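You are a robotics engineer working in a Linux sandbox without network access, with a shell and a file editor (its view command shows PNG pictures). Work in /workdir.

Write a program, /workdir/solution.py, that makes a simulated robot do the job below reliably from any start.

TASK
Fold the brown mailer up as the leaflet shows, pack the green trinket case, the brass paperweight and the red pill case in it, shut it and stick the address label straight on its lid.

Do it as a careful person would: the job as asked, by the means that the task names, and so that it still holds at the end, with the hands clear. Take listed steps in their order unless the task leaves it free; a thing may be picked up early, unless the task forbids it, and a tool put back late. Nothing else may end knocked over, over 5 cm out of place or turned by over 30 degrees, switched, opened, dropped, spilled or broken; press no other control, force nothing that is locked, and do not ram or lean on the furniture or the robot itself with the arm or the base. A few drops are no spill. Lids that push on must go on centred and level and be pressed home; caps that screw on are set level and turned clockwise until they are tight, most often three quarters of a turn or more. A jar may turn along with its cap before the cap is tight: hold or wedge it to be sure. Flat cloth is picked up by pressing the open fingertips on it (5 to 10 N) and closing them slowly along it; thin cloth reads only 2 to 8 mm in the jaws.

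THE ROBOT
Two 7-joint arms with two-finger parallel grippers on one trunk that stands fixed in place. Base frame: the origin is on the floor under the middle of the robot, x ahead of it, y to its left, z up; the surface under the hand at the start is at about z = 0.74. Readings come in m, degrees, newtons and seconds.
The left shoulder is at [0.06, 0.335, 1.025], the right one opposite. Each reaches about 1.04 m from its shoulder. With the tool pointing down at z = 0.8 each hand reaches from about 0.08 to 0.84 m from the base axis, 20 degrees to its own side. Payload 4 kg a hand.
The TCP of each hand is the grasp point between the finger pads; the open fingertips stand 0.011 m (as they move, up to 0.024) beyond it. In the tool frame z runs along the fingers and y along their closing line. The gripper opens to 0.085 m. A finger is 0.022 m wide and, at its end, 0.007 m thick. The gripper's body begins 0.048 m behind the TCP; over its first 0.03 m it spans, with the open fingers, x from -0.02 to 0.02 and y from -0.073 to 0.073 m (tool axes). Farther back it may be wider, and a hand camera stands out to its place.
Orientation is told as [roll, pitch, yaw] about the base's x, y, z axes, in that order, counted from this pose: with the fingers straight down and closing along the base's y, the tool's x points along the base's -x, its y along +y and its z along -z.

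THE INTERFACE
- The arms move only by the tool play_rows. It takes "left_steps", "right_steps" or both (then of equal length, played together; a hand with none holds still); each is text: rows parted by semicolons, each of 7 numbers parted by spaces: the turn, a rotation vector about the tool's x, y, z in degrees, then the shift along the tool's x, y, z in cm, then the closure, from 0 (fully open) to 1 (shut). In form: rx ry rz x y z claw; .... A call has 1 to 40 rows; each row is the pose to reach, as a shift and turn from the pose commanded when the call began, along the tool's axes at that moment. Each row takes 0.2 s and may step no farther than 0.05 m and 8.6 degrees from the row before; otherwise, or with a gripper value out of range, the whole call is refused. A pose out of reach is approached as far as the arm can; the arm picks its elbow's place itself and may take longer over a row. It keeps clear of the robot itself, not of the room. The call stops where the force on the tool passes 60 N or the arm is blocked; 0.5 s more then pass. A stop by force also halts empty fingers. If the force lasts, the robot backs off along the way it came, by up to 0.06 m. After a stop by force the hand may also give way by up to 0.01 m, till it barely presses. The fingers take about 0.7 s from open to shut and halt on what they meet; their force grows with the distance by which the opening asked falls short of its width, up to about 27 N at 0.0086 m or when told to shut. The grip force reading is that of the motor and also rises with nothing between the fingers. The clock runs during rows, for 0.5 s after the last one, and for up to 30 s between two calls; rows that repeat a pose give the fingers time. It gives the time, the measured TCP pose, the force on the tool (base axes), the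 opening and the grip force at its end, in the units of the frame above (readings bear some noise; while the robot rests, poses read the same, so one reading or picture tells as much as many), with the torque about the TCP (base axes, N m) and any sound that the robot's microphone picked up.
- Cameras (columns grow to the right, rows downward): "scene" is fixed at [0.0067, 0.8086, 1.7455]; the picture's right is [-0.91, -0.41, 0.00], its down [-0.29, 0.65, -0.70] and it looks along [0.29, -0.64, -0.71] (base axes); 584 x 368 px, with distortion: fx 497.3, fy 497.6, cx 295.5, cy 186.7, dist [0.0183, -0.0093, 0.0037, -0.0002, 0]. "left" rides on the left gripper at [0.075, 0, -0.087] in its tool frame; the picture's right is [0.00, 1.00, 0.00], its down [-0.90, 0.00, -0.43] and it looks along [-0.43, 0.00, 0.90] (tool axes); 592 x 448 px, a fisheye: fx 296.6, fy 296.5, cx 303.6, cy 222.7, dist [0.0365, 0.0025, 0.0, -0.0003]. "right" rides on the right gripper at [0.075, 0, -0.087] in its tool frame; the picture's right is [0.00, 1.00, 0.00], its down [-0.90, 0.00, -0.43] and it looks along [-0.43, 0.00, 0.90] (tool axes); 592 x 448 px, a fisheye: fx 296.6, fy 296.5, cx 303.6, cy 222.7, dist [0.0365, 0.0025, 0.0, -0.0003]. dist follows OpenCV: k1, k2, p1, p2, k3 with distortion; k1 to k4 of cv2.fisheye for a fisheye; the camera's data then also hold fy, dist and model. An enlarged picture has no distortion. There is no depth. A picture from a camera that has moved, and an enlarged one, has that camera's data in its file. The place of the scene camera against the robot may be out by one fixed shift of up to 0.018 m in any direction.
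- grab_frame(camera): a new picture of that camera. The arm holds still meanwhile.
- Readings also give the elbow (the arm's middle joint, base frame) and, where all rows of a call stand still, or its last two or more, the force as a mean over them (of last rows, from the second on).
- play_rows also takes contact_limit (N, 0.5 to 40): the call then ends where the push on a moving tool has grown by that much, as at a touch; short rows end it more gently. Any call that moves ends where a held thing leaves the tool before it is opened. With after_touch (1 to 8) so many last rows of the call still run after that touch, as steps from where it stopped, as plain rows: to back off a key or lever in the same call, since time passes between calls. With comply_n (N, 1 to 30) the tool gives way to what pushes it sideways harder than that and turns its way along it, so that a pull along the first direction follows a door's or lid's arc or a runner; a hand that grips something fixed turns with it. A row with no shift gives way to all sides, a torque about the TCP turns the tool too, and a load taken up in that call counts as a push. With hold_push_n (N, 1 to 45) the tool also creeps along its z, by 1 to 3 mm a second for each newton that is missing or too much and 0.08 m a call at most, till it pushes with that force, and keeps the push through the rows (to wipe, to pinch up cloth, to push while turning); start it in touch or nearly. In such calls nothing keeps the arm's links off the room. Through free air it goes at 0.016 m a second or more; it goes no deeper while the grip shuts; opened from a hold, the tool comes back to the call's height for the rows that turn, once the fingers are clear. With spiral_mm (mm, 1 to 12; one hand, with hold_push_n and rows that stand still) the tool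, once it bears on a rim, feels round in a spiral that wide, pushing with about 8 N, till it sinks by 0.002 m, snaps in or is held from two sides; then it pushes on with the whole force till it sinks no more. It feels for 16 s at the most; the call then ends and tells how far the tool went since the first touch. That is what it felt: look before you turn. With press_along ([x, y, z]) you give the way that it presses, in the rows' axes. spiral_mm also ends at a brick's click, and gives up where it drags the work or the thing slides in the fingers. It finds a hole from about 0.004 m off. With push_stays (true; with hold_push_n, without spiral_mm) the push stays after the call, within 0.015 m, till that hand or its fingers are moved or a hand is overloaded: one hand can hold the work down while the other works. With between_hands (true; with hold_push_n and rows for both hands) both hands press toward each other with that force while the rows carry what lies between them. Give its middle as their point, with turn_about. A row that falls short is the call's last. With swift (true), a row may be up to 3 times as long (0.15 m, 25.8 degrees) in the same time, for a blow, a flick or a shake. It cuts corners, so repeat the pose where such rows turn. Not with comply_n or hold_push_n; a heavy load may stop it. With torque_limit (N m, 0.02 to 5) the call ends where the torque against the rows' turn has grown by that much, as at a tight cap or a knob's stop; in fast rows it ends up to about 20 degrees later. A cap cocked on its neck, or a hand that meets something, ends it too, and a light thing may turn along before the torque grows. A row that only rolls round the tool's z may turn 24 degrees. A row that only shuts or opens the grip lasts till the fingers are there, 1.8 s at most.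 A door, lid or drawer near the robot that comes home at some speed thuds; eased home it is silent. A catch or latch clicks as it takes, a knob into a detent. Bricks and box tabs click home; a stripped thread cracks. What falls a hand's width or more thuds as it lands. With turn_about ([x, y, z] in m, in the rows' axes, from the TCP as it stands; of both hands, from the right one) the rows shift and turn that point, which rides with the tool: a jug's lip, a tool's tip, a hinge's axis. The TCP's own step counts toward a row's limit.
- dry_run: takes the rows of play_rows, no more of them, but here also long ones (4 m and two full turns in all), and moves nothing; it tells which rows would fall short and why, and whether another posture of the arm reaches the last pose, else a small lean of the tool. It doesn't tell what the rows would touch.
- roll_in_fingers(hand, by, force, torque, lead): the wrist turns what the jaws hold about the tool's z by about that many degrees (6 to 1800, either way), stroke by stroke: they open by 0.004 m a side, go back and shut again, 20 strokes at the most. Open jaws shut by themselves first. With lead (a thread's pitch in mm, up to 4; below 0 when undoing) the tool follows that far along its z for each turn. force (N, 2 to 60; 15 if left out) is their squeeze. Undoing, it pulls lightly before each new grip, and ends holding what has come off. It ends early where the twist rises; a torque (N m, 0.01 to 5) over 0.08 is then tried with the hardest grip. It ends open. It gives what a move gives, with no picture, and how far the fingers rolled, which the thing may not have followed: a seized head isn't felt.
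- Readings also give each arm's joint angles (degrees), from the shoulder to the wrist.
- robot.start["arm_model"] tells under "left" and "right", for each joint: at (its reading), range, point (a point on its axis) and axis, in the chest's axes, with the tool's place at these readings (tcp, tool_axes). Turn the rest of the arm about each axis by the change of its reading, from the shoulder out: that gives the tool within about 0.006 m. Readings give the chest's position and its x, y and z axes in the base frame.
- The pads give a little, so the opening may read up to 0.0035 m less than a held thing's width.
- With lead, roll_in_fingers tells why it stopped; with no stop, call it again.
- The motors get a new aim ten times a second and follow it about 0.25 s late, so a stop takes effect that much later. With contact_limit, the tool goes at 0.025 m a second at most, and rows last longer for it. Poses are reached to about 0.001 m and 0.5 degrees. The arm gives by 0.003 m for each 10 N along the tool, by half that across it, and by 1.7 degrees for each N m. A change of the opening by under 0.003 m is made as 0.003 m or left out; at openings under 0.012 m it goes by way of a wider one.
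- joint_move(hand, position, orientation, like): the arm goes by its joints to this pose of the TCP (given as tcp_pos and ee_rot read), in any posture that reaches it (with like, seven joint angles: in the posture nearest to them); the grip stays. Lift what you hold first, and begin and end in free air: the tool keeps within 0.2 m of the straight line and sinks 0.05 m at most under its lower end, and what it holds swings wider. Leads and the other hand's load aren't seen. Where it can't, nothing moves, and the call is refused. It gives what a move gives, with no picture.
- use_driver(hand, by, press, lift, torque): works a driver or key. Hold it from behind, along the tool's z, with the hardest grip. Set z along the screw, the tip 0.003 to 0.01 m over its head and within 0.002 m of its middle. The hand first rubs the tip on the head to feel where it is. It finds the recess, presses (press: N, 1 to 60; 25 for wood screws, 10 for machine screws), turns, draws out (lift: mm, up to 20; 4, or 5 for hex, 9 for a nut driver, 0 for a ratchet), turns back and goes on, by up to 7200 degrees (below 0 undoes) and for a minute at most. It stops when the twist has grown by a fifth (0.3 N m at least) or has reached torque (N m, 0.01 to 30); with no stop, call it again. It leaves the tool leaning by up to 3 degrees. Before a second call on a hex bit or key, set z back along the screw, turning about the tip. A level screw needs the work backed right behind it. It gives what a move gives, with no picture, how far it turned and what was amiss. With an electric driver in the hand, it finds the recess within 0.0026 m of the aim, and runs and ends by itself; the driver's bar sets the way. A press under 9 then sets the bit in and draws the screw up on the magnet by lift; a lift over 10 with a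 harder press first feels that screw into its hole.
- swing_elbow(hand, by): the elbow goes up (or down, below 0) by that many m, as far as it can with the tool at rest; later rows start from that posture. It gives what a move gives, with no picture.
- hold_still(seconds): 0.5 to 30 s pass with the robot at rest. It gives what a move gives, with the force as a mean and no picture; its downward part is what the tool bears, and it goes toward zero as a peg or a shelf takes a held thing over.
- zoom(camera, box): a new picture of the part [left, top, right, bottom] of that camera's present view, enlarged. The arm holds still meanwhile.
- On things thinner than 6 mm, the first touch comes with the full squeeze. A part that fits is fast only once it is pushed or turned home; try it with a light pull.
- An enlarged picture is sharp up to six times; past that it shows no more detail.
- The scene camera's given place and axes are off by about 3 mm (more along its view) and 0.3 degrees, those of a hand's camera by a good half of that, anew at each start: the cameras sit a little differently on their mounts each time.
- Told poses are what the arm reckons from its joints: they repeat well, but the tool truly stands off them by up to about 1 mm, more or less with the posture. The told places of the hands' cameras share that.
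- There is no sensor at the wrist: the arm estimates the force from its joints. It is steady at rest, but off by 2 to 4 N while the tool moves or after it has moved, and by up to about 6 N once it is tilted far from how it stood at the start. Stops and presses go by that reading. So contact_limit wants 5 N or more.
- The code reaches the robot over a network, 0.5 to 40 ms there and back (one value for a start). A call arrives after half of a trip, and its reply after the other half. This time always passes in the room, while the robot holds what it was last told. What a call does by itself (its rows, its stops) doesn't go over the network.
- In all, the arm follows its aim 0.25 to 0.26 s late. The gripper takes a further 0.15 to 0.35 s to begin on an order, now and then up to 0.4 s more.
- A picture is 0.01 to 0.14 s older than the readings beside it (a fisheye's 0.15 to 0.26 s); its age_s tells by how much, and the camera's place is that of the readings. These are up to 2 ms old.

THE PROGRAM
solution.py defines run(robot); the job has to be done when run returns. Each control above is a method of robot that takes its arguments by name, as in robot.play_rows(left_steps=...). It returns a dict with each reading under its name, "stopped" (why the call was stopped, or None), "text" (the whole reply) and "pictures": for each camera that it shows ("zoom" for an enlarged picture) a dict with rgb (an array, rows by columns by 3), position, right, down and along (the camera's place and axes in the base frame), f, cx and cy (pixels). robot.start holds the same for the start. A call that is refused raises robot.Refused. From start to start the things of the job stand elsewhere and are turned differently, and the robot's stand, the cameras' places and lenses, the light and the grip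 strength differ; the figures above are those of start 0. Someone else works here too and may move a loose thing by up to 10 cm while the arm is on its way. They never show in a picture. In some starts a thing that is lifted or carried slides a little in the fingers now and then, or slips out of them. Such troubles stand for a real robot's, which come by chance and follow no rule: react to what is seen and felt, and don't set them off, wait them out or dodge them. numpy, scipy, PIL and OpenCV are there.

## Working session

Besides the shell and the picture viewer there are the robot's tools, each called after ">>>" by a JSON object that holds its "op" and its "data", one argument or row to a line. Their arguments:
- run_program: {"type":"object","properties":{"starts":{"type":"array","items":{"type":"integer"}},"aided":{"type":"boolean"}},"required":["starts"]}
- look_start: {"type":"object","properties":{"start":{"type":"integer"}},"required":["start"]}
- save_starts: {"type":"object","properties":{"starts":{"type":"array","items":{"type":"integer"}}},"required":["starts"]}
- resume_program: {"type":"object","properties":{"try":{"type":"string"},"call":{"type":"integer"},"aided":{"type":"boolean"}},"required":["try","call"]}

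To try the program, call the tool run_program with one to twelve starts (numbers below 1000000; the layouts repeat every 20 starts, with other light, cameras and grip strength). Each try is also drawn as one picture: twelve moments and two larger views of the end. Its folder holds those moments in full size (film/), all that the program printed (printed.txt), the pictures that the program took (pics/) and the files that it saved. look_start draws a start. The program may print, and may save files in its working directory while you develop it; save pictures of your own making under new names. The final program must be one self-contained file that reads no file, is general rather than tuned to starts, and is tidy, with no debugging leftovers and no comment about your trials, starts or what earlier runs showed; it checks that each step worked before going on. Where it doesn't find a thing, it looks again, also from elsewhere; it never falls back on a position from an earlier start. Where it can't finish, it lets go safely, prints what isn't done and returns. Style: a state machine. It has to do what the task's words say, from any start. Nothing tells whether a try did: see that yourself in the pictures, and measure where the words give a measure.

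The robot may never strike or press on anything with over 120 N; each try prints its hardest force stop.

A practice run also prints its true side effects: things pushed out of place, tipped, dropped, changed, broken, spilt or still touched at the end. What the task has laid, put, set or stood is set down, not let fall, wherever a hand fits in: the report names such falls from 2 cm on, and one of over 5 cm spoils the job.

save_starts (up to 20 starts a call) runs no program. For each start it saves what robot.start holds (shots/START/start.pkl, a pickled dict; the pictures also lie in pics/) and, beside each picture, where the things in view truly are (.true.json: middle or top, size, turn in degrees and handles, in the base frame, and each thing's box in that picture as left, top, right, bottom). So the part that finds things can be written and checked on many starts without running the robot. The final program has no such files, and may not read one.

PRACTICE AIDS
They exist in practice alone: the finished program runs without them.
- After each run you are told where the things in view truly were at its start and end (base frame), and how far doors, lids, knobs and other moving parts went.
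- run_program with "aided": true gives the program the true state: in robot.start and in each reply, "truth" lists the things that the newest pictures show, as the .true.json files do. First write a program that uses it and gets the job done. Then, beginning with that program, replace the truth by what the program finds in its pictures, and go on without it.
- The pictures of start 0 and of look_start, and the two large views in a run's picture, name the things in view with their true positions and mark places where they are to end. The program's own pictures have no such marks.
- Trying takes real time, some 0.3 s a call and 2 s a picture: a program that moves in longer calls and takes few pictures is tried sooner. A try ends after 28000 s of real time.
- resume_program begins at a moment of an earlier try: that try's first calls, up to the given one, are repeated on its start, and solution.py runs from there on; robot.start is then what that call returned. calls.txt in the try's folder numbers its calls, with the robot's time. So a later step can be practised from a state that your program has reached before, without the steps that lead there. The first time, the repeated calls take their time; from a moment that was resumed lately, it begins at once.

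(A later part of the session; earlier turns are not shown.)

```bash
cd /workdir; cat dev/job.py | sed -n 480,920p; cat dev/main.py
```

```text
            along = side * X * cos(angle) - out * sin(angle)
            normal = side * X * sin(angle) + out * cos(angle)
            return touching(foot + side * EAR_HINGE * X + up * height + along * 36, normal, leaning(side, 44), press)

        behind = Pose(vec(side * 124, end * 118, 30), leaning(side, 44))
        self.expect({"%s %s ear" % (hand, END_OF[end]): 86})
        outside = Pose(behind.tip + vec(side * 50, 0, 35), leaning(side, 40, -Y - 0.3 * side * X))
        self.move({hand: [outside, behind]}, 160)
        self.move({hand: [at(a, 28 - 0.08 * a) for a in (-10, 10, 40, 65, 90, 110, 130)] + [at(150, 14, 1.5)]}, 120)
        self.arms.wait(SETTING_TIME - 1)
        self.move({hand: [at(120, 12), at(85, 8), Pose(vec(side * 135, end * 16, 12), behind.axes),
                          Pose(vec(side * 180, end * 14, 60), behind.axes)]}, 140)

    def ears(self, side):
        names = {end: "%s %s ear" % (HAND_OF[side], name) for end, name in END_OF.items()}
        self.hold_floor(-side)
        for end in (1, -1):
            if self.mailer[names[end]] < 55:
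                self.fold_ear(side, end)
        self.travel({HAND_OF[side]: self.ready(side)})
        self.look()
        for name in names.values():
            self.require(name, 55)

    def side_wall(self, side):
        hand = HAND_OF[side]
        outer, top, inner = (hand + name for name in (" outer wall", " wall top", " inner wall"))
        self.hold_floor(-side)
        again, self.arms.clicks = side in self.clicks, self.clicks.get(side, 0)
        if self.mailer[inner] < 20 and self.mailer[outer] < 15:
            self.approach({hand: Pose(vec(side * (SIDE_END + 15), 0, 70), leaning(side, 0))})
            self.expect({inner: 40})
            self.lift_edge(hand, vec(side * (INNER_HINGE - 2), 0, 0), side * X, SIDE_END - INNER_HINGE + 2,
                           leaning(side, 0), (5, 1), 78)
            self.look()
            self.require(inner, 18)

        def straddle(x, z, lean, opening=0.0, tilt=0.0):
            """The outer fingertip stands at x, z."""
            axes = turn(Y, side * lean) @ turn(X, tilt) @ leaning(side, 0)
            tip = vec(side * (x - cos(lean) * opening / 2), 22, z + sin(lean) * opening / 2)
            return Pose(tip, axes, opening).back(7 * sin(tilt))

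        self.expect({(outer, top, inner): 90})
        self.move({hand: [straddle(242, 30, 12), straddle(236, 5, 25),
                          straddle(205, 7, 36), straddle(190, 11, 50)]}, 90)
        self.move({hand: [straddle(180, 36, 50), straddle(162, 60, 48)]}, 80)
        self.move({hand: [straddle(178, 47, 44, 35), straddle(174, 42, 44, 42), straddle(144, 42, 45, 42),
                          straddle(122, 43, 45, 36), straddle(106, 41, 46, 31)]}, 60)
        self.move({hand: [straddle(105, 41, 34, 25, 12), straddle(104.5, 39, 20, 22, 26),
                          straddle(105, 30, 4, 18, PALM_TILT), straddle(105.5, 20, 0, 14, PALM_TILT)]}, 40)
        axes = straddle(0, 0, 0, 0, PALM_TILT).axes
        for depth in (14, 18):
            for opening in (14, 0, 17):
                self.move({hand: [Pose(vec(side * WALL_MIDDLE, 26, 12 - depth), axes, opening)] * 2}, 30)
                self.clicks[side] = self.arms.clicks
            if self.clicks[side] >= 2:
                self.unsure = []
                self.mailer.update({n: 90.0 for n in MAILER.creases if n.startswith(hand) and "ear" in n})
                break
        free = Pose(vec(side * WALL_MIDDLE, 24, 24), axes, 24)
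        over = Pose(vec(side * (WALL_MIDDLE - 2), -4, WALL + CARD + 11 * sin(PALM_TILT) + 12), axes)
        self.move({hand: [free, free, over.opened(24), over, over]}, 120)
        if self.clicks[side] >= 2:
            self.move({hand: [over.moved(-28 * Z), over]}, 40)
        self.move({hand: [over.moved(20 * Z), self.ready(side)]}, 120)
        self.look()
        if self.clicks[side] < 2 and not again:
            raise Trouble("the %s wall's tabs have not clicked home" % hand)
        self.require(outer, 80)

    # Packing

    def astray(self, name):
        """The way from where a packed item lies to its place, or None if it lies near enough."""
        (x, y), _, push = PACKING[name]
        way = vec(x + push, y, 0) - self.packed[name].origin
        return way if np.linalg.norm(way) > 12 else None

    def pack(self, name):
        if name not in self.packed:
            self.put_in(name)
        for _ in range(3):
            if self.astray(name) is not None:
                self.draw_to_place(name)

    def draw_to_place(self, name):
        """A fingertip on its top draws an item away from the walls, where the wings and the flap have to pass."""
        def finger(point, height):
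            tilt = np.clip((point[1] + 25) / 1.75, 2, 26)
            return Pose(point + vec(0, 11 * cos(tilt), 11 * sin(tilt) + height), item_grip(tilt).axes)

        start, top = self.packed[name].origin, CARD + ITEM_HEIGHT
        goal = start + self.astray(name) * (1, 1, 0)
        self.travel({"right": finger(start, 110)})
        self.move({"right": finger(start, top + 24)})
        self.arms.go({"right": self.box.pose(finger(start, top - 5))}, 40, contact_limit=7)
        height = self.now("right").tip[2] - finger(start, 0).tip[2] - 2
        self.move({"right": [finger(start, height), finger(goal, height), finger(goal, height)]}, 40)
        self.move({"right": finger(goal, 110)})
        self.look_inside(name)

    def put_in(self, name):
        (x, y), tilt, push = PACKING[name]
        width = ITEM_SIZE[name][0]
        in_order = all(self.astray(n) is None for n in self.packed)
        self.leave_floor()
        self.travel({"left": self.ready(-1).moved(vec(-20, 0, 20))})
        frame, tilt = self.pick(name, (tilt,))
        held = item_grip(tilt).opened(width - 12)
        self.world_move({"right": frame.pose(held).moved(28 * Z)}, 120, carrying=True)
        self.world_travel({"right": self.box.pose(held.moved(vec(265, -25, 28)))}, 180, carrying=True)
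        self.look()
        self.check_grip(name)
        way = (215, -25, 72), (x + 25, -12, 72), (x, y, 55), (x, y, CARD + (10 if in_order else ITEM_HEIGHT + 10))
        self.move({"right": [held.moved(vec(*p)) for p in way]}, 150, carrying=True)
        free = self.box.local_pose(self.set_down(name, self.box.pose(held.moved(vec(x, y, CARD)))))
        self.items.pop(name)
        self.lost[name] = Frame(self.box.point(x, y, 0), 0)
        if push and in_order:
            behind = held.moved(vec(x - np.sign(push) * (width / 2 + 15), y, CARD)).opened(0)
            pushed = behind.moved((np.sign(push) * 6 + push) * X)
            self.move({"right": [free.moved(22 * Z), *[behind.moved(22 * Z)] * 3, behind, pushed, behind]}, 90)
            free = behind
        self.move({"right": [free.back(30), free.back(30).moved(vec(0, -15, 60))]}, 160)
        self.look_inside(name)
        if name not in self.packed:
            raise Trouble("the %s is not to be seen in the box" % name)

    # Shutting

    def lid_lean(self):
        return self.mailer["back wall"] + self.mailer["lid"] - 90

    def wing(self, side):
        hand, holder = HAND_OF[side], HAND_OF[-side]
        if self.mailer[hand + " wing"] > 92:
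            return
        self.untwist(100)
        grip = Pose(vec(-side * WALL_MIDDLE, -24, 38), turn(X, 20) @ leaning(-side, 0), 32)
        hinge, lean = vec(side * WING_HINGE, HALF_DEPTH + 3, 106), max(0.0, self.lid_lean())

        def at(angle, radius=38.0, shift=(0, 0, 0)):
            along = side * X * cos(angle) - Y * sin(angle)
            normal = side * X * sin(angle) + Y * cos(angle)
            rim = vec(0, HALF_DEPTH, WALL)
            point = rim + turn(X, lean) @ (hinge + along * radius - Y * 9 * cos(angle) - rim)
            return touching(point, turn(X, lean) @ normal, leaning(side, 58)).moved(shift)

        self.approach({holder: grip.back(60), hand: self.ready(side).moved(side * 25 * X)})
        self.move({holder: grip}, 160)
        self.move({holder: [grip.opened(0)] * 3 + [grip.opened(0).moved(-4 * Z)]}, 40)
        self.watch()
        self.expect({hand + " wing": 96})
        self.move({hand: [at(0, 38, shift) for shift in ((side * 55, -13, 25), (side * 45, 32, 20), (0, 32, 0))]}, 180)
        self.move({hand: [at(a) for a in (0, 25, 50, 75, 100, 125, 145, 163)]}, 110)
        self.arms.wait(SETTING_TIME)
        self.move({hand: [at(140), at(105), at(85, 46), at(85, 72), self.lookout(side)]}, 140)
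        grip = self.now(holder).opened(26)
        self.move({holder: [grip, grip, grip.back(55), self.lookout(-side)]}, 160)
        self.look()
        self.require(hand + " wing", 85)

    def shut_lid(self):
        """The right hand lays two fingertips on the right wall's top, clear of the lid, while the left one works."""
        rim = Pose(vec(97, -8, WALL + CARD + 11), leaning(1, 84, Z), 56)
        for hand in HANDS:
            self.require(hand + " wing", 85, "fold the right wing")
        self.approach({"right": rim.moved(vec(20, 0, 40)), "left": self.lookout(-1)})
        self.press_down("right", rim, 16)
        if self.mailer["flap"] < 50:
            self.bend_flap()
        self.tuck_flap()
        self.move({"right": rim.moved(vec(20, 0, 40))}, 160)

    def check_closing(self):
        if self.arms.lag("right")[2] < 3:
            raise Trouble("the hold on the box has slipped")
        if np.linalg.norm(self.arms.force("left")) > 17:
            raise Trouble("something blocks the lid")

    def bend_flap(self):
        def holding(lid, flap, opening=0.0):
            crease, _, along = lid_axes(lid, flap)
            return Pose(crease + 20 * along - 40 * X, aim(-along, X), opening)

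        bent = self.mailer["flap"]
        wide = holding(self.lid_lean(), bent, 50)
        self.travel({"left": Pose(vec(-150, 10, 250), leaning(-1, 10, X - Y), 50)})
        self.move({"left": [wide.back(42), wide]}, 180)
        self.move({"left": [wide.opened(0)] * 3})
        if not 0.8 < self.arms.width("left") < 6:
            raise Trouble("the flap is not in the fingers")
        self.expect({"flap": 64})
        self.move({"left": [holding(-2 - 0.2 * b, b) for b in (20, 40, 60, 80, 100, 114) if b > bent]}, 120)
        self.arms.wait(SETTING_TIME)
        free = holding(8, 72, 30)
        self.move({"left": [holding(-10, 95), holding(8, 72), free, free, free.back(50)]}, 120)

    def tuck_flap(self):
        """One fingertip brings the lid down while the other keeps the flap bent in behind the front wall."""
        def on_lid(lid, inset, tilt, opening, press=0.0):
            crease, up, _ = lid_axes(lid, 0)
            line = vec(0, cos(tilt), sin(tilt))
            rear = crease - inset * up + (CARD / 2 - press) * vec(0, cos(lid), sin(lid)) - 20 * X
            return Pose(rear - line * opening / 2, aim(np.cross(line, X), X), opening)

        def cornering(lid, flap, radius, tilt):
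            rise = CARD / 2 - (CARD / 2 * cos(flap) - radius * sin(flap))
            run = radius * cos(flap) + CARD / 2 * sin(flap)
            opening = rise / cos(lid - tilt)
            return on_lid(lid, opening * sin(lid - tilt) - run, tilt, opening, 2)

        lean = np.clip(self.lid_lean() - 6, -6, 40)
        first = on_lid(lean, 18, 0, 82)
        self.travel({"left": Pose(vec(-20, -30, 235), aim(-Z + 0.5 * Y, X), 60)})
        self.move({"left": [first.moved(65 * Z), first]}, 140)
        self.check_closing()
        self.expect({"lid": 80, "flap": 97})
        lowering = (15, 18, 0, 78), (30, 17, 0, 76), (45, 15, 0, 72), (49, 14, 0, 55)
        self.move({"left": [on_lid(*step) for step in lowering if step[0] > lean]}, 90)
        for step in ((51, 80, 40, 7), (54, 95, 40, 15), (59, 109, 40, 22), (65, 110, 37, 24), (72, 106, 26, 24)):
            self.check_closing()
            self.move({"left": cornering(*step)}, 50)
        last = on_lid(84, 23, 36, 60, 2)
        self.move({"left": [on_lid(73, 30, 22, 56, 2), on_lid(78, 26, 34, 56, 2), last]}, 50)
        self.move({"left": [last.back(45), last.back(60).moved(70 * Z), last.back(60).moved(vec(-90, 0, 80))]}, 140)

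    def press_lid(self):
        spot = Pose(vec(0, -38, LID_TOP), leaning(1, 0))
        self.stand_by()
        self.look()
        self.require("lid", 68, "tuck the flap in")
        self.move({"right": [spot.moved(60 * Z), spot.moved(18 * Z)]}, 200)
        self.move({"right": spot.moved(-7 * Z)}, 30)
        gap = self.arms.measured("right").tip[2] - TABLE - LID_TOP
        self.expect({"lid": 91, "flap": 89})
        self.move({"right": [spot.moved(40 * Z), self.ready(1)]}, 160)
        self.look()
        if gap > 3:
            raise Trouble("the lid stays %.0f mm open" % gap)
        self.require("lid", 84)

    # The label

    def label_way(self):
        """Which hand takes the label, at what swing and dip, so that it clears the box and its wrist has room."""
        def merit(way):
            side, swing, dip = way
            hand, grip = HAND_OF[side], self.table.label.pose(label_grip(*way).moved(LABEL_HEIGHT * Z))
            laying = self.box.pose(label_laid(label_grip(side, swing), label_slopes(swing)[1]))
            wrists = [np.linalg.norm(wrist_offset(hand, p)) for p in (grip, grip.back(30).moved(75 * Z), laying)]
            room = min(*wrists, 1000 - max(wrists), np.linalg.norm(wrist_offset(HAND_OF[-side], grip)[:2]), 285)
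            centres, radii = hand_spheres(grip.back(20), grip.back(WRIST_LENGTH).tip)
            gaps = np.maximum(0, (clearance(self.box, [OUTSIDE], centres), centres[:, 2] - TABLE - LID_TOP))
            crowding = max(0, 15 - (np.hypot(*gaps) - radii).min())
            return room - 0.4 * abs(swing - 45) - dip - 5 * (side > 0) - 3 * crowding

        ways = [(side, swing, dip) for side in HAND_OF for swing in (30, 40, 50, 60, 70) for dip in (8, 14, 20)]
        return max(ways, key=merit)

    def watch_label(self, views):
        """Finds the label on its dispenser again and returns how far it has moved, or None."""
        place = self.table.label.origin
        label = find_label(views, place[:2] - 170, place[:2] + 170)
        if label is None:
            return None
        self.table.label = frame_of(label)
        return np.linalg.norm(self.table.label.origin - place)

    def held_label(self, views):
        """The hand's pose in the frame of the label that it holds, as the other hand sees it, or None."""
        side, swing = self.label_hold
        grip, hand = label_grip(side, swing), self.arms.measured(HAND_OF[side])
        axes = hand.axes @ grip.axes.T
        guess = {"plane": (axes, hand.tip - axes @ grip.tip), **dict.fromkeys({**PLACE, **SAG}, 0.0)}
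        views = [v for v in views if v.hand != HAND_OF[side]]
        label, matched, _ = fit(views, LABEL, guess, {**PLACE, **SAG}, (20, 12, 6, 4, 4))
        if matched < 0.6:
            return None
        return Frame((label["x"], label["y"], 0), label["yaw"]).local_pose(grip).turned(0 * X, Y, -label["roll"])

    def level_hand(self, side, pose):
        """Brings a hand from upright to nearly level by its joints, as its wrist has to bend over the other way."""
        hand = HAND_OF[side]
        while np.linalg.norm(wrist_offset(hand, pose)) < NEAREST_WRIST:
            pose = pose.moved(10 * X)
        self.stand_by(self.lookout)
        if not self.arms.jump(hand, pose, LEVEL_POSTURE):
            self.world_travel({hand: pose}, 120)

    def take_label(self):
        if self.label_hold:
            return
        side, swing, dip = self.label_way()
        hand, helper = HAND_OF[side], HAND_OF[-side]
        grip = label_grip(side, swing, dip).moved(LABEL_HEIGHT * Z)
        wide, backward = grip.opened(20 + 0.75 * dip), -label_grip(side, swing).axes[:, 2] + 0.1 * Z
        home = (SHOULDER[helper] - self.table.label.origin) * (1, 1, 0)
        distance = np.linalg.norm(home)
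        spot = self.table.label.origin + unit(home) * np.clip(distance - 450, -60, max(40, distance - 790)) + 235 * Z
        watch = oriented(helper, spot, -Z - unit(home) * np.clip((distance - 450) / 600, -0.1, 0.5), 25, FULL_OPEN)
        waiting = self.table.label.pose(wide.moved(40 * backward + 100 * Z))
        over_lid = self.box.pose(label_sloping(label_grip(side, swing), 30, 120))
        self.level_hand(side, waiting.moved(60 * Z) if hand == "left" else over_lid)
        self.world_travel({helper: watch, hand: waiting})
        if self.watch_label(self.views([helper])) is None:
            raise Trouble("the label is not in sight")
        self.world_move({hand: [self.table.label.pose(wide.moved(40 * backward + h * Z)) for h in (30, 0)]})
        if (self.watch_label(self.views([helper])) or 0) > 10:
            raise Trouble("the label has moved")
        label, rear = self.table.label, vec(0, LABEL_LENGTH / 2, LABEL_HEIGHT)
        self.world_move({hand: [label.pose(p) for p in (wide.moved(25 * backward), wide, grip, grip)]}, 100)
        self.label_hold, peeled = (side, swing), grip.turned(rear, X, -15)
        self.world_move({hand: [label.pose(p) for p in (peeled, peeled.moved(vec(0, -8, 25)))]}, 30)
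        self.world_move({hand: label.pose(peeled.moved(vec(0, -20, 75)))}, 100)
        views = self.views([helper])
        if self.held_label(views) is None and self.watch_label(views) is not None:
            self.label_hold = None
            raise Trouble("the label has stayed on its dispenser")

    def stick_label(self):
        if not self.label_hold:
            return
        side, swing = self.label_hold
        hand, helper = HAND_OF[side], HAND_OF[-side]
        grip, (slope, steep) = label_grip(side, swing), label_slopes(swing)

        def finger(x, y, z):
            return Pose(LABEL_SPOT + vec(-side * x, y, z), leaning(-side, 15))

        self.travel({hand: label_sloping(grip, slope, 50), helper: finger(70, 35, 135)}, 170)
        self.look()
        self.move({hand: label_sloping(grip, slope, 14)}, 100)
        self.look()
        grip = self.held_label(self.seen) or grip
        laid = label_laid(grip, steep)
        self.move({hand: [label_sloping(grip, slope, 12), label_sloping(grip, slope, 0), laid]}, 30)
        self.move({helper: [finger(2, 42, 55), finger(2, 33, 9)]}, 140)
        self.move({helper: finger(2, 33, -7)}, 30)
        self.label_hold, self.presser = None, -side
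        self.move({hand: [laid.opened(12)] * 3 + [laid.opened(12).back(35)]}, 30)
        self.travel({hand: Pose(vec(side * 170, -50, 190), leaning(side, 30, Y))})
        self.move({helper: finger(2, 33, 60)}, 120)

    def press_label(self):
        """Dabs the label down all over, with a look in between, as the box may creep meanwhile."""
        side, hand = self.presser, HAND_OF[self.presser]
        above = Pose(LABEL_SPOT + vec(side * 50, 10, 130), leaning(side, 15))

        def finger(x, y, z):
            return Pose(LABEL_SPOT + vec(x, y, z), leaning(side, 0))

        for rows in ((32, 11), (-11, -32)):
            self.travel({hand: above})
            self.look()
            dabs = [(x * way, y) for way, y in zip((1, -1), rows) for x in (-24, -8, 8, 24)]
            way = [finger(x, y, z) for x, y in dabs for z in (7, 7, -7, -7, 7)]
            self.move({hand: [finger(*dabs[0], 25), *way, finger(*dabs[-1], 25)]}, 120)
        self.travel({hand: above})

    def check_result(self):
        self.look()
        self.require("lid", 80, "press the lid home")
        guess = LABEL.lying(*self.box.point(LABEL_SPOT)[:2], self.box.yaw, LID_TOP)
        label, matched, _ = fit(self.seen, LABEL, guess, PLACE, (12, 8, 5, 4))
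        if matched < 0.5:
            raise Trouble("the label is not on the lid", "take the label")
        print("The mailer is packed and shut; the label lies %.1f degrees askew." % (label["yaw"] - self.box.yaw))

    # After a step has failed

    def recover(self, stage):
        if self.held:
            self.put_back()
        self.withdraw()
        self.untwist(75)
        if self.mailer is None:
            return
        if self.mailer["right wing"] > 60:
            self.unsure += [(n,) for n in ("flap", "left wing", "right wing") if (n,) not in self.unsure]
        try:
            if not self.label_hold:
                self.stand_by(self.lookout)
            self.look()
        except Trouble:
            self.look_from_above(430, 220, 340, 10, self.box.origin[1])
            self.look()
        for name, place in list(self.lost.items()):
            if 1 in self.clicks and clearance(self.box, [INSIDE], place.origin)[0] < 80:
                self.look_inside(name)
        if stage:
            self.make_room(stage)

    def give_up(self):
        if self.held:
            self.put_back()
        if self.label_hold:
            side, swing = self.label_hold
            low = label_grip(side, swing, 25).moved(LABEL_SPOT + 22 * Z)
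            self.withdraw()
            self.travel({HAND_OF[side]: low.moved(60 * Z)})
            self.move({HAND_OF[side]: low}, 60)
            self.label_hold = None
        self.withdraw()


# Each state: its action and arguments, the stage whose work place it needs, and the next state.
STATES = {
    "find the things": (Job.survey, (), None, "lay the blank out"),
    "lay the blank out": (Job.make_room, ("flat",), None, "raise the front wall"),
    "raise the front wall": (Job.front_wall, (), "flat", "lift a wing"),
    "lift a wing": (Job.lift_wing, (), "flat", "raise the back wall"),
    "raise the back wall": (Job.back_wall, (), "flat", "make room on the left"),
    "make room on the left": (Job.make_room, ("left side",), None, "fold the right ears in"),
    "fold the right ears in": (Job.ears, (1,), "left side", "fold the left ears in"),
    "fold the left ears in": (Job.ears, (-1,), "left side", "lock the left wall"),
    "lock the left wall": (Job.side_wall, (-1,), "left side", "make room on the right"),
    "make room on the right": (Job.make_room, ("right side",), None, "lock the right wall"),
    "lock the right wall": (Job.side_wall, (1,), "right side", "pack the trinket case"),
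    "pack the trinket case": (Job.pack, (GREEN,), "right side", "pack the paperweight"),
    "pack the paperweight": (Job.pack, (BRASS,), "right side", "pack the pill case"),
    "pack the pill case": (Job.pack, (RED,), "right side", "fold the right wing"),
    "fold the right wing": (Job.wing, (1,), "right side", "fold the left wing"),
    "fold the left wing": (Job.wing, (-1,), "right side", "tuck the flap in"),
    "tuck the flap in": (Job.shut_lid, (), None, "press the lid home"),
    "press the lid home": (Job.press_lid, (), None, "take the label"),
    "take the label": (Job.take_label, (), None, "stick the label on"),
    "stick the label on": (Job.stick_label, (), None, "press the label down"),
    "press the label down": (Job.press_label, (), None, "check the result"),
    "check the result": (Job.check_result, (), None, "done")}


def run(robot):
    job, state, upset, failures = Job(robot), "find the things", False, dict.fromkeys(STATES, 0)
    while state != "done":
        action, arguments, stage, following = STATES[state]
        try:
            if upset:
                job.recover(stage)
            action(job, *arguments)
            state, upset = following, False
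        except (Trouble, robot.Refused) as trouble:
            print("Could not %s: %s." % (state, trouble))
            failures[state] += 1
            if failures[state] == ATTEMPTS:
                break
            state, upset = getattr(trouble, "back_to", None) or state, True
    else:
        return
    try:
        job.give_up()
    except (Trouble, robot.Refused) as trouble:
        print("Could not take the hands clear: %s." % trouble)
    print("Not done: %s." % "; ".join(list(STATES)[list(STATES).index(state):]))
```

```bash
cd /workdir; cat dev/vt.py; cat dev/ed.py; cat dev/chk.py; cat /tmp/b.py; ls runs | tail -40; ls runs/040_81; cat runs/040_81/printed.txt | head -50
```

```text
"""vision test helpers"""
import sys, time, pickle, glob
sys.path.insert(0,'/workdir/dev')
exec(''.join(open('/workdir/dev/%s.py' % n).read() for n in ('motion','shapes','vision','plan','job','dbg')))
class R: pass
def new_lens(): return {(h,k):0.0 for h in HANDS for k in LENS_ERRORS}
def spheres_of(reading):
    r=R(); r.start=reading; a=Arms(r)
    return [np.concatenate(v) for v in zip(*[hand_spheres(a.measured(h),1000*np.array(reading[h+'_elbow'])) for h in HANDS])]
def rundir(r): return sorted(glob.glob('/workdir/runs/%s*'%r))[0] if '_' not in r else '/workdir/runs/%s_start%s'%tuple(r.split('_'))
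def record(r,k): return loads(pickle.load(open('%s/look_%03d.pkl'%(rundir(r),k),'rb')))
def views_of(L,lens=None):
    sp=spheres_of(L['reading'])
    return [View(h,{**p,'rgb':cv2.imdecode(p['rgb'],1)},sp,L['lens'] if lens is None else lens).learn_table(L['mailer']) for h,p in zip(L['hands'],L['pics'])]
def true_state(L,base=None):
    T=L['T']; s=dict(base or L['mailer'] or MAILER.lying(0,0,0)); m=T.get('brown mailer')
    if m: s.update(x=m['centre'][0]*1000,y=m['centre'][1]*1000,yaw=m['yaw'])
    for n in MAILER.creases:
        t=T.get('brown mailer '+TRUE_NAME.get(n,n))
        if t: s[n]=t['now']
    return s
def draw(view,pairs=(),sign=None,raw=False):
    c=view.colour; g=c[...,2]; im=np.clip(np.exp(np.stack([g-c[...,1],g,g+c[...,0]],-1))-4,0,255)
    if sign: im=np.repeat(np.clip(view.signs[sign]*120+60,0,255)[...,None],3,2)
    im[view.open==0]*=np.array([1,.55,.55]); im=np.ascontiguousarray(im.astype(np.uint8))
    for body,state in pairs:
        if state is None: continue
        if raw:
            for r in body.rings(state): cv2.polylines(im,[np.int32(view.project(r)*16)],True,(255,255,0),1,cv2.LINE_AA,4)
        o,p,e,n=outline_samples(view,body,state)
        if not len(e): continue
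        d=edge_offsets(view,body.sign,e,n,4)
        for q,k in zip(e,d): cv2.circle(im,tuple(np.int32(q*16)),22,(0,255,0) if abs(k)<2 else (0,0,255),-1,cv2.LINE_AA,4)
    return im
def sheet(ims,cols,w=None,out='/workdir/v.png'):
    if w: ims=[cv2.resize(x,(w,x.shape[0]*w//x.shape[1]),interpolation=cv2.INTER_AREA) for x in ims]
    ims=ims+[ims[0]*0]*(-len(ims)%cols)
    cv2.imwrite(out,np.vstack([np.hstack(ims[i:i+cols]) for i in range(0,len(ims),cols)]))
def err(s,t,period=360):
    if s is None: return 'None'
    return '%.0f,%.0f'%(s['x']-1000*t['centre'][0],s['y']-1000*t['centre'][1])+(',%.1f'%wrap(s['yaw']-t['yaw'],period) if period else '')
def view_ok(v,p): return v.sample(v.open,v.project(p+np.pad(np.array(circle(48)),((0,0),(0,1))))).all()
import re
def sub(path, old, new, count=1):
    s = open(path).read(); assert s.count(old) >= 1, (path, old[:60]); assert count != 1 or s.count(old) == 1, ('many', old[:60])
    open(path, 'w').write(s.replace(old, new))
def between(path, start, end, new):
    s = open(path).read(); a = s.index(start); b = s.index(end, a) if end else len(s)
    open(path, 'w').write(s[:a] + new + s[b:])
J, V, P, S, M, H = ('/workdir/dev/%s.py' % n for n in ('job', 'vision', 'plan', 'shapes', 'motion', 'hooks'))
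"""montage: last view into the open box and last view of the lid, for each try of a run"""
import sys,glob,json,cv2,numpy as np
ims=[]
for d in sorted(glob.glob('/workdir/runs/%s_*'%sys.argv[1])):
    P=sorted(glob.glob(d+'/pics/*_right.json'),key=lambda f:int(f.split('/')[-1].split('_')[0]))
    J=[json.load(open(f)) for f in P]
    ok=[i for i,j in enumerate(J) if abs(j['position'][0]-0.425)<0.03 and -0.19<j['position'][1]<-0.07 and abs(j['position'][2]-0.982)<0.012 and abs(j['along'][1])<0.2]
    a=cv2.imread(P[ok[-1]][:-4]+'png')[40:360,90:510] if ok else np.zeros((320,420,3),np.uint8)
    pair=[cv2.imread(P[-1][:-4].replace('right',h)+'png') if h=='right' else cv2.imread(sorted(glob.glob(d+'/pics/*_left.png'),key=lambda f:int(f.split('/')[-1].split('_')[0]))[-1]) for h in ('right','left')]
    b=max(pair,key=lambda im:(im.min(2)>185).sum())[40:360,90:510]
    im=cv2.resize(np.hstack([a,b]),(588,224),interpolation=cv2.INTER_AREA)
    cv2.putText(im,d.split('start')[-1],(4,20),0,0.7,(0,255,255),2); ims.append(im)
ims+=[ims[0]*0]*(-len(ims)%3)
cv2.imwrite('/workdir/v.png',np.vstack([np.hstack(ims[i:i+3]) for i in range(0,len(ims),3)]))
exec(open('/workdir/dev/vt.py').read())
old=open('/tmp/vision_old.py').read(); a=old.index('def find_blobs'); b=old.index('def find_items')
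exec(old[a:b].replace('def find_blobs','def old_blobs'))
plane = Map((220, -760), (860, 200), 1.5, ITEM_HEIGHT / 2)
n=0; t0=time.time()
for d in sorted(glob.glob('/workdir/runs/'+sys.argv[1]+'*')):
    r=d.split('/')[-1].replace('start','')
    for f in sorted(glob.glob(d+'/look_*.pkl')):
        k=int(f[-7:-4]); L=record(r,k)
        if not (L['hands']==['right'] or L['tag'].startswith('0')) or 'take' in L['tag']: continue
        for v in views_of(L):
            n+=1
            A,B=[sorted((str(nm),*np.int32(fr.origin[:2]).tolist()) for nm,fr in g(v,plane)) for g in (old_blobs,find_blobs)]
            if A!=B:
                T=L['T']
                def e(x): return '%s%s'%(x[0][0],min([(round(float(np.hypot(x[1]-1000*T[m]['centre'][0],x[2]-1000*T[m]['centre'][1]))),m[0]) for m in ITEM_SIZE if m in T],default=x[1:]))
                print(r,k,v.hand[0],'lost',[e(x) for x in A if x not in B],'new',[e(x) for x in B if x not in A])
print(n,time.time()-t0)
035_start35
035_start38
035_start5
035_start77
036_start10
036_start15
036_start16
036_start3
036_start4
036_start7
037_start41
037_start44
037_start45
037_start46
037_start47
037_start50
037_start55
037_start56
038_start61
038_start62
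038_start63
038_start64
038_start65
038_start67
038_start69
038_start75
039_start100
039_start103
039_start105
039_start106
039_start108
039_start111
039_start113
039_start116
039_start118
039_start119
040_start81
040_start82
040_start86
040_start93ls: cannot access 'runs/040_81': No such file or directory
cat: runs/040_81/printed.txt: No such file or directory
```

```bash
cd /workdir; cat dev/plan.py; cat dev/hooks.py; for s in 81 82 86 93; do echo == $s; ls runs/040_start$s | tr '\n' ' '; cat runs/040_start$s/log.txt | cut -c1-220 | head -70; done
```

```text
# Rectangles (left, front, right, back) in the mailer's frame. For each stage of the folding: what the card covers,
# what card and hands sweep below the height of the dispenser, and the place that suits both arms best.
STAGES = {
    "flat": ([(-228, -60, 228, 60), (-153, -115, 153, 115), (-141, 115, 141, 218), (-88, 218, 88, 276)],
             [(-250, -120, 250, 70), (-165, 60, 165, 230), (-100, 200, 285, 285)], (470, -60)),
    "left side": ([(-228, -60, 228, 60), (-153, -115, 153, 115)],
                  [(-368, -95, 300, 85), (-290, -240, 290, 175)], (515, -90)),
    "right side": ([(-110, -62, 228, 62)], [(-165, -180, 360, 175)], (520, -70))}
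ITEM_ROOM = [(-260, -150, 250, 125), (100, -15, 305, 60), (-150, 100, 225, 280)]


def between(start, goal, count):
    turned = wrap(goal.yaw - start.yaw)
    return [Frame(start.origin + k * (goal.origin - start.origin), start.yaw + k * turned)
            for k in np.linspace(0, 1, count)]


def room_for_items(frames, points):
    return np.min([clearance(f, ITEM_ROOM, points) for f in frames], 0)


def room_for_fingers(name, frame, other, place):
    """How far the other item lies from the fingers that open round the named one along the frame's x."""
    reach = ITEM_SIZE[name][0] / 2 + 23
    return clearance(frame, [(-reach, -12, reach, 12)], place.origin + ITEM_BODY[other].points @ place.axes.T).min()


class Table:
    """What stands round the work and must be left as it is."""

    def __init__(self, edge, label, leaflet):
        self.edge, self.label, self.leaflet = edge, label, leaflet

    def dispenser(self, with_label):
        """Points round the dispenser's foot, and round the label that juts out over it."""
        front = -LABEL_LENGTH / 2 if with_label else 10
        return np.array([self.label.point(x, y, 0) for x in (-42, 0, 42) for y in np.linspace(front, 138, 6)])

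    def workplace(self, start, stage):
        """Where to slide the mailer so that both arms reach it and nothing stands in their way."""
        area, room, (best_x, best_y) = STAGES[stage]
        leaflet = self.leaflet[self.leaflet[:, 0] < self.leaflet[:, 0].min(initial=np.inf) + 70][::3]
        foot, tall = np.vstack([self.dispenser(False), leaflet]), np.vstack([self.dispenser(True), leaflet])
        had = min(12.0, clearance(start, area, foot).min())

        def cost(place):
            x, y = place.origin[:2]
            over = place.point(15, -HALF_DEPTH - WALL, 0)[0] - self.edge
            if over < -25 or (stage == "flat" and -8 < over < 28):
                return np.inf
            reach = np.linalg.norm((place.point(28, 0, 0) - SHOULDER["left"])[:2])
            return (0.5 * abs(x - best_x) + 5 * max(0, best_x - 25 - x)
                    + 0.3 * abs(y - best_y) + 5 * max(0, reach - 690)
                    + (max(0, best_y - 35 - y) if stage == "right side" else 0) + abs(place.yaw + 87) ** 2 / 3
                    + 6 * max(0, -clearance(place, room, tall).min()) + (0 if place is start else 20))

        places = [Frame((x, y, TABLE), yaw)
                  for yaw in (-94, -87, -80) for y in range(-280, 41, 10) for x in range(400, 561, 10)]
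        for place in sorted([start] + places, key=cost):
            on_the_way = between(start, place, 8)
            if cost(place) < np.inf and all(clearance(f, area, foot).min() >= had - 3 for f in on_the_way):
                return place
        return None

    def parking(self, item, others, frames):
        """The nearest spot at which the item is clear of the others, and of the mailer in all the frames."""
        spots = Map((max(self.edge + 70, 340), -670), (680, -200), 10).points.reshape(-1, 3)
        reach = np.linalg.norm((spots - SHOULDER["right"])[:, :2], axis=1)
        cost = np.linalg.norm(spots - item.origin, axis=1) + 20 * np.maximum(0, 55 - room_for_items(frames, spots))
        cost += 5 * np.maximum(0, np.abs(reach - 520) - 110)
        for points, distance in ((np.reshape([o.origin for o in others], (-1, 3)), 110), (self.leaflet, 130)):
            nearest = np.linalg.norm(spots[:, None] - points, axis=2).min(1, initial=np.inf)
            cost += 20 * np.maximum(0, distance - nearest)
        return spots[cost.argmin()]

    def grip_frame(self, name, item, others, card, tilts):
        """How the right hand takes an item: a frame whose x is the closing line, and the hand's tilt."""
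        options = []
        for yaw in item.yaw + np.arange(0, 360, 180 if name == GREEN else 10):
            for tilt in tilts:
                frame = Frame(item.origin, yaw)
                pose = frame.pose(item_grip(tilt))
                inward, wrist = inwardness("right", pose), np.linalg.norm(wrist_offset("right", pose))
                cost = 0.2 * abs(inward - 25) + 3 * max(0, -inward) + abs(tilt - tilts[0])
                cost += 3 * max(0, NEAREST_WRIST - wrist, wrist - 715)
                cost += sum(6 * max(0, 6 - room_for_fingers(name, frame, *other)) for other in others.items())
                cost += 2 * max(0, 10 - clearance(frame, [(-60, -70, 60, 20)], self.leaflet).min(initial=10))
                centres, radii = hand_spheres(pose.opened(ITEM_SIZE[name][0] + 20), pose.back(WRIST_LENGTH).tip)
                cost += 4 * (radii - np.linalg.norm(card[:, None] - centres, axis=2)).max(initial=0)
                options.append((cost, len(options), frame, tilt))
        return min(options)[2:]


def leaning(side, lean, camera=-Y):
    """Axes of a hand that leans out to its side by `lean`."""
    return aim(-vec(side * sin(lean), 0, cos(lean)), camera)


def item_grip(tilt):
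    return Pose(vec(0, 4 * sin(tilt), 3 + 10 * abs(sin(tilt))), turn(X, tilt) @ leaning(1, 0))


def label_grip(side, swing, dip=0.0):
    """The hand that pinches a front corner of the label, pointing inward by `swing` and down by `dip`."""
    heading = vec(-side * sin(swing), cos(swing), 0)
    corner = vec(side * LABEL_WIDTH / 2, -LABEL_LENGTH / 2, 0)
    return Pose(corner + 19 * unit(vec(-side, 1, 0)),
                aim(heading * cos(dip) - Z * sin(dip), -side * np.cross(heading, Z)))


def label_sloping(grip, slope, height):
    """The hand that holds the label straight, with its rear edge at `height` over its spot on the lid."""
    return grip.turned(vec(0, LABEL_LENGTH / 2, 0), X, -slope).moved(LABEL_SPOT + height * Z)


def label_laid(grip, slope):
    """The hand that holds the label curved, so that its rear part lies flat on its spot."""
    flat, pinched = 21.0, 9.0
    radius = (LABEL_LENGTH / 2 - grip.tip[1] - flat - pinched) / math.radians(slope)
    tip = vec(grip.tip[0], LABEL_LENGTH / 2 - flat - radius * sin(slope) - pinched * cos(slope),
              radius * (1 - cos(slope)) + pinched * sin(slope))
    return Pose(LABEL_SPOT + tip, turn(X, -slope) @ grip.axes)


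def label_slopes(swing):
    """The hand's slope at the first touch and with the label laid; more swing brings its knuckle nearer the lid."""
    return max(30.0, 1.3 * swing - 45), max(32.0, 1.3 * swing - 30)


def touching(point, normal, axes, press=0.0):
    """The shut hand whose tip touches the card at `point`, from the side that `normal` points to."""
    half = 11 * abs(normal @ axes[:, 0]) + 7 * abs(normal @ axes[:, 1])
    return Pose(point + normal * (half + CARD / 2 - press), axes)


def wall_axes(end, angle):
    """Foot, up direction and outer normal of the front (end -1) or back (end 1) wall, folded by `angle`."""
    return (vec(0, end * HALF_DEPTH, CARD / 2), vec(0, end * cos(angle), sin(angle)),
            vec(0, end * sin(angle), -cos(angle)))


def lid_axes(lid, flap):
    """The flap's crease and the directions of lid and flap, for a lid that leans forward by `lid` from upright."""
    along = vec(0, -sin(lid), cos(lid))
    crease = vec(0, HALF_DEPTH + 2, WALL + CARD / 2) + LID_LENGTH * along
    return crease, along, vec(0, -sin(lid + flap), cos(lid + flap))


class Dev(Job):
    """records every look, logs vision against truth, falls back on truth when GUIDE is set"""
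    def __init__(self, robot):
        Job.__init__(self, robot); self.k = 0; self.T = {}; self.step = 0; self.tag = ''
        if RESUME:
            self.__dict__.update(loads(RESUME['self'])); robot.n = RESUME['n']; self.arms.command = self.__dict__.pop('cmd')
    def save(self):
        keep = {k: v for k, v in self.__dict__.items() if k not in ('robot', 'arms', 'seen')}; keep['cmd'] = self.arms.command
        pickle.dump(dict(n=self.robot.n, self=dumps(keep)), open('state_%d.pkl' % self.step, 'wb'))
    def views(self, hands=HANDS):
        self.robot.shots = []
        V = Job.views(self, hands); self.k += 1; self.T = {}
        for r in self.robot.shots: self.T.update({t['name']: t for t in r.get('truth') or []})
        pickle.dump(dumps(dict(tag=self.tag, hands=list(hands), reading={k: v for k, v in self.arms.reading.items() if k not in ('pictures', 'truth')}, T=self.T, lens=self.lens,
            pics=[{**r['pictures'][h], 'rgb': cv2.imencode('.png', r['pictures'][h]['rgb'])[1]} for h, r in zip(hands, self.robot.shots)],
            mailer=self.mailer, unsure=self.unsure, items=self.items, table=self.table)), open('look_%03d.pkl' % self.k, 'wb'))
        return V
    def look(self):
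        t = time.process_time(); unsure = [c[0] for c in self.unsure]; moved = 0; note = ''
        try: moved = Job.look(self)
        except Trouble:
            note = 'LOST'
            if not GUIDE: log(' %d LOST' % self.k); raise
            self.unsure = []
        m = self.T.get('brown mailer'); s = self.mailer
        if m:
            e = self.box.local(vec(*m['centre'])*1000)[:2]; ey = wrap(m['yaw']-s['yaw']); note += ' e%.0f,%.0f,%.0f' % (*e, ey) if np.abs(e).max() > 2.5 or abs(ey) > 1.3 else ''
            if m['tilt']: note += ' tilt%d' % m['tilt']
            if GUIDE and (np.abs(e).max() > 3.5 or abs(ey) > 2):
                s.update(x=m['centre'][0]*1000, y=m['centre'][1]*1000, yaw=m['yaw']); self.box = frame_of(s); note += ' GUIDED'; moved = 0
        for n in MAILER.creases:
            t = self.T.get('brown mailer ' + TRUE_NAME.get(n, n))
            if t and (n in unsure or abs(t['now']-s[n]) > 13):
                note += ' %s=%.0f/%.0f' % (short(n), t['now'], s[n])
                if GUIDE and abs(t['now']-s[n]) > 13: s[n] = t['now']
            elif n in unsure and 'ear' not in n: note += ' %s=?/%.0f' % (short(n), s[n])
        if note or moved > 6: log(' %d%s%s' % (self.k, note.replace('-0,', '0,'), ' mv%.0f' % moved if moved > 6 else ''))
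        return moved
    def world_move(self, paths, speed=150.0, **options):
        f = FAULTS.get(int(os.getcwd().split('start')[-1].split('_')[0]), {}) if GUIDE == 0 and FAULTS else {}
        step = int(re.match(r'\d+', self.tag).group()); what = f.get(step); self.count = getattr(self, 'count', {})
        n = self.count[step] = self.count.get(step, 0) + 1
        if isinstance(what, tuple) and self.held and speed == 150 and options.get('carrying') and 'right' in paths:
            del f[step]; p = paths['right'][0]; q = p.moved(self.box.point(*what) - self.box.point(215, -25, 72))
            self.arms.go({'right': [p, q]}, 150); self.arms.go({'right': [q.opened(p.opening + 22)] * 3}); self.arms.go({'right': [q] * 3})
            log(' FAULTDROP'); raise Trouble('fault')
        Job.world_move(self, paths, speed, **options)
        if step == 19 and speed == 30: log(' F', *[int(self.arms.force(h)[2]) for h in HANDS])
        if isinstance(what, int) and n == what: log(' FAULT%d' % n); raise Trouble('fault')
    def stick_label(self):
        log(' way', self.label_hold); Job.stick_label(self)
    def draw_to_place(self, name):
        log(' draw'); Job.draw_to_place(self, name)
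    def check_grip(self, name):
        if not self.holds(name): log(' w%.1f' % self.arms.width('right'))
        Job.check_grip(self, name)
    def pick(self, name, tilts):
        f, tilt = Job.pick(self, name, tilts); t = self.T.get(name)
        log(' ' + name[0] + ('(%.0f,%.0f)' % tuple(f.local(vec(*t['centre'])*1000)[:2]) if t and np.abs(f.local(vec(*t['centre'])*1000)[:2]).max() > 3 else ''))
        return f, tilt
    def look_inside(self, name):
        Job.look_inside(self, name); p = self.packed.get(name); t = self.T.get(name)
        log(' in', p and '(%.0f,%.0f)' % tuple(p.origin[:2]), t and '/(%.0f,%.0f,%.0f)' % tuple(self.box.local(vec(*t['centre'])*1000)))
    def held_label(self, views):
        p = Job.held_label(self, views); g = label_grip(*self.label_hold)
        log(' held', p and '%.0f,%.0f,%.1f' % (*(p.tip-g.tip)[:2], rotvec(p.axes @ g.axes.T)[2])); return p
    def lift_edge(self, hand, hinge, outward, *a):
        lag = self.arms.lag
        def spy(h): log(' lag%.0f' % (lag(h) @ self.box.axes @ outward)); return lag(h)
        self.arms.lag = spy
        try: Job.lift_edge(self, hand, hinge, outward, *a)
        finally: del self.arms.lag
    def check_closing(self):
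        log(' c%.0f/%.0f' % (self.arms.lag('right')[2], np.linalg.norm(self.arms.force('left')))); Job.check_closing(self)
    def carry_along(self, goal, *a):
        log(' goal(%.0f,%.0f,%.0f)' % (*goal.origin[:2], goal.yaw)); Job.carry_along(self, goal, *a)
    def survey(self):
        Job.survey(self)
        s = int(os.getcwd().split('start')[-1].split('_')[0])
        if FAULTS.get('beside'):
            name, way, then = FAULTS['beside'][s]
            frame, tilt = self.pick(name, (0,)); g = self.items[GREEN]; w = ITEM_SIZE[name][0]
            spot = max((g.point(k * vec(*way, 0)) for k in (1, -1)), key=lambda p: room_for_items([self.box], p)[0])
            yaw = g.yaw + (90 if way[0] else 0)
            place = min((Frame(spot, yaw + a) for a in (0, 180)), key=lambda f: abs(inwardness('right', f.pose(item_grip(0))) - 80))
            held = item_grip(0).opened(w - 12); self.places = [self.box]
            self.world_move({"right": frame.pose(held).moved(28 * Z)}, 120); self.world_travel({"right": place.pose(held).moved(28 * Z)}, 180)
            self.world_move({"right": place.pose(held).moved(7 * Z)}, 100); self.world_move({"right": self.set_down(name, place.pose(held)).moved(75 * Z)})
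            log(' PLACED', name[0], np.int32(spot[:2]))
            self.set_aside(GREEN if then == 'g' else name); log(' ASIDE')
        log(' edge', self.table.edge, 'leaf', self.table.leaflet[:, 0].min(initial=9999), 'items', len(self.items))


class Sim(Job):
    """kinematics only: no pictures"""
    tag = ''
    def save(self): pass
    def views(self, hands=HANDS): return []
    def look(self): self.seen = []; self.unsure = []; return 0
    def survey(self):
        T = FAKE.T; F = lambda n: Frame((*vec(*T[n]['centre'][:2])*1000, TABLE), T[n]['yaw'])
        for side, hand in HAND_OF.items(): self.arms.jump(hand, Pose(vec(480, -side * 250, TABLE + 300), TOOL_DOWN), POSTURE)
        self.box = F('brown mailer'); self.mailer = blank = MAILER.lying(*self.box.origin[:2], self.box.yaw)
        self.look_from_above(430, 220, 340, 10)
        for inward in (10, 95): self.look_from_above(min(max(blank["x"] + 90, 470), 610), 185, 200, inward, blank["y"])
        self.table = Table(FAKE.edge, F('address label'), FAKE.leaflet); self.items = {n: F(n) for n in ITEM_SIZE}
        g = globals(); g['find_items'] = lambda v, k, w: dict(k); g['fit'] = lambda v, b, s, *a: (s, 1, {}); g['print'] = lambda *a: None
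        self.arms.width = lambda h: self.arms.command[h].opening + 10 if self.arms.command[h].opening else 3
    def watch_label(self, views): return 0
    def held_label(self, views): return label_grip(*self.label_hold)
    def check_closing(self): pass
    def sight_items(self): return dict(self.items)
    def look_inside(self, name):
        self.travel({"right": Pose(vec(20, -20, 135), leaning(1, 8), 60)}); self.travel({"right": self.ready(1).opened(60)})
        self.packed[name] = Frame((*(PACKING[name][0] + vec(PACKING[name][2], 0)), 0), 0)
    def side_wall(self, side):
        self.clicks[side] = 2; Job.side_wall(self, side); self.mailer.update({n: 90.0 for n in MAILER.creases if n.startswith(HAND_OF[side]) and 'ear' in n})
    def press_lid(self):
        try: Job.press_lid(self)
        except Trouble: pass
    def carry_along(self, goal, *a):
        FAKE.notes.append('(%.0f,%.0f,%.0f)' % (*goal.origin[:2], goal.yaw)); Job.carry_along(self, goal, *a)


def run(robot):
    if not FAKE: robot = Spy(robot)
    J = (Sim if FAKE else Dev)(robot); names = list(STATES)
    i = 0 if FAKE else J.step; fails = {}; upset = False
    while i < min(len(names), LAST_STEP + 1):
        action, args, stage, nxt = STATES[names[i]]; J.tag = '%d%s' % (i, action.__name__[:6]); action = getattr(J, action.__name__)
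        if FAKE: FAKE.tag = J.tag; FAKE.job = J; action(*args); i += 1; continue
        log('\n%s #%d t%.0f:' % (J.tag, robot.n, J.arms.reading['clock']))
        try:
            if upset: J.recover(stage); log(' RECOVERED')
            upset = False; action(*args); i = J.step = i + 1; J.save()
        except (Trouble, robot.Refused) as e:
            fails[i] = fails.get(i, 0) + 1; upset = True
            log(' TROUBLE', str(e)[:70]); snap(robot, 'trouble_%d_%d' % (i, fails[i]), ('scene', 'left', 'right'))
            if fails[i] >= 3: J.give_up(); return
            if getattr(e, 'back_to', None): i = J.step = names.index(e.back_to)
== 81
calls.txt film film.png log.txt look_001.pkl look_002.pkl look_003.pkl look_004.pkl look_005.pkl look_006.pkl look_007.pkl look_008.pkl look_009.pkl look_010.pkl look_011.pkl look_012.pkl look_013.pkl look_014.pkl look_015.pkl look_016.pkl look_017.pkl look_018.pkl look_019.pkl look_020.pkl pics printed.txt solution.py state_1.pkl state_2.pkl trace.txt trouble_0_1_l.png trouble_0_1_r.png trouble_0_1_s.png 
0survey #0 t0: r PLACED r [ 724 -155] {#36 stopped in row 3 (right hand): the force on the tool changed by as much as was asked; the commanded pose now lies on the row's lin} TROUBLE a move ended early (stopped in row 3 
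0survey #39 t52: RECOVERED r PLACED r [ 731 -150] r g ASIDE edge 280.5 leaf 792.0 items 3
1make_r #97 t138: g r b goal(470,-60,-87)
== 82
calls.txt film film.png log.txt look_001.pkl look_002.pkl look_003.pkl look_004.pkl look_005.pkl look_006.pkl look_007.pkl look_008.pkl look_009.pkl look_010.pkl look_011.pkl look_012.pkl look_013.pkl look_014.pkl look_015.pkl look_016.pkl look_017.pkl look_018.pkl look_019.pkl pics printed.txt solution.py state_1.pkl state_2.pkl trace.txt trouble_0_1_l.png trouble_0_1_r.png trouble_0_1_s.png 
0survey #0 t0: b PLACED b [ 385 -222] {#29 stopped in row 3 (right hand): the force on the tool changed by as much as was asked; the commanded pose now lies on the row's lin} TROUBLE a move ended early (stopped in row 3 
0survey #32 t41: {#37 left hand OOR: row 9 (row 9: joint 4, 7 at its end; short by 0.035 m and 4.0 degrees)} RECOVERED b PLACED b [ 386 -228] b g ASIDE edge 280.5 leaf 744.0 items 3
1make_r #92 t124: g b r goal(450,-60,-87)
== 86
calls.txt film film.png log.txt look_001.pkl look_002.pkl look_003.pkl look_004.pkl look_005.pkl look_006.pkl look_007.pkl look_008.pkl look_009.pkl look_010.pkl look_011.pkl pics printed.txt solution.py state_1.pkl state_2.pkl trace.txt 
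0survey #0 t0: b PLACED b [ 673 -250] g(1,-11) ASIDE edge 280.5 leaf 744.0 items 3
1make_r #36 t54: g b r goal(450,-50,-87) 11 mv8
== 93
calls.txt film film.png log.txt look_001.pkl look_002.pkl look_003.pkl look_004.pkl look_005.pkl look_006.pkl look_007.pkl look_008.pkl look_009.pkl look_010.pkl look_011.pkl look_012.pkl look_013.pkl look_014.pkl look_015.pkl look_016.pkl look_017.pkl look_018.pkl look_019.pkl look_020.pkl look_021.pkl look_022.pkl look_023.pkl look_024.pkl look_025.pkl look_026.pkl look_027.pkl look_028.pkl look_029.pkl look_030.pkl look_031.pkl look_032.pkl look_033.pkl look_034.pkl look_035.pkl look_036.pkl pics printed.txt solution.py state_1.pkl state_2.pkl trace.txt trouble_0_1_l.png trouble_0_1_r.png trouble_0_1_s.png trouble_0_2_l.png trouble_0_2_r.png trouble_0_2_s.png 
0survey #0 t0: r PLACED r [ 752 -308] TROUBLE the red pill case is not in sight
0survey #52 t79: RECOVERED TROUBLE the red pill case keeps moving
0survey #94 t134: {#97 right hand OOR: row 3 (row 3: joint 4 at its end; short by 0.008 m and 0.0 degrees)} RECOVERED r PLACED r [ 761 -309] r ASIDE edge 328.5 leaf 880.0 items 3
1make_r #152 t218: g b goal(480,-60,-87)
```

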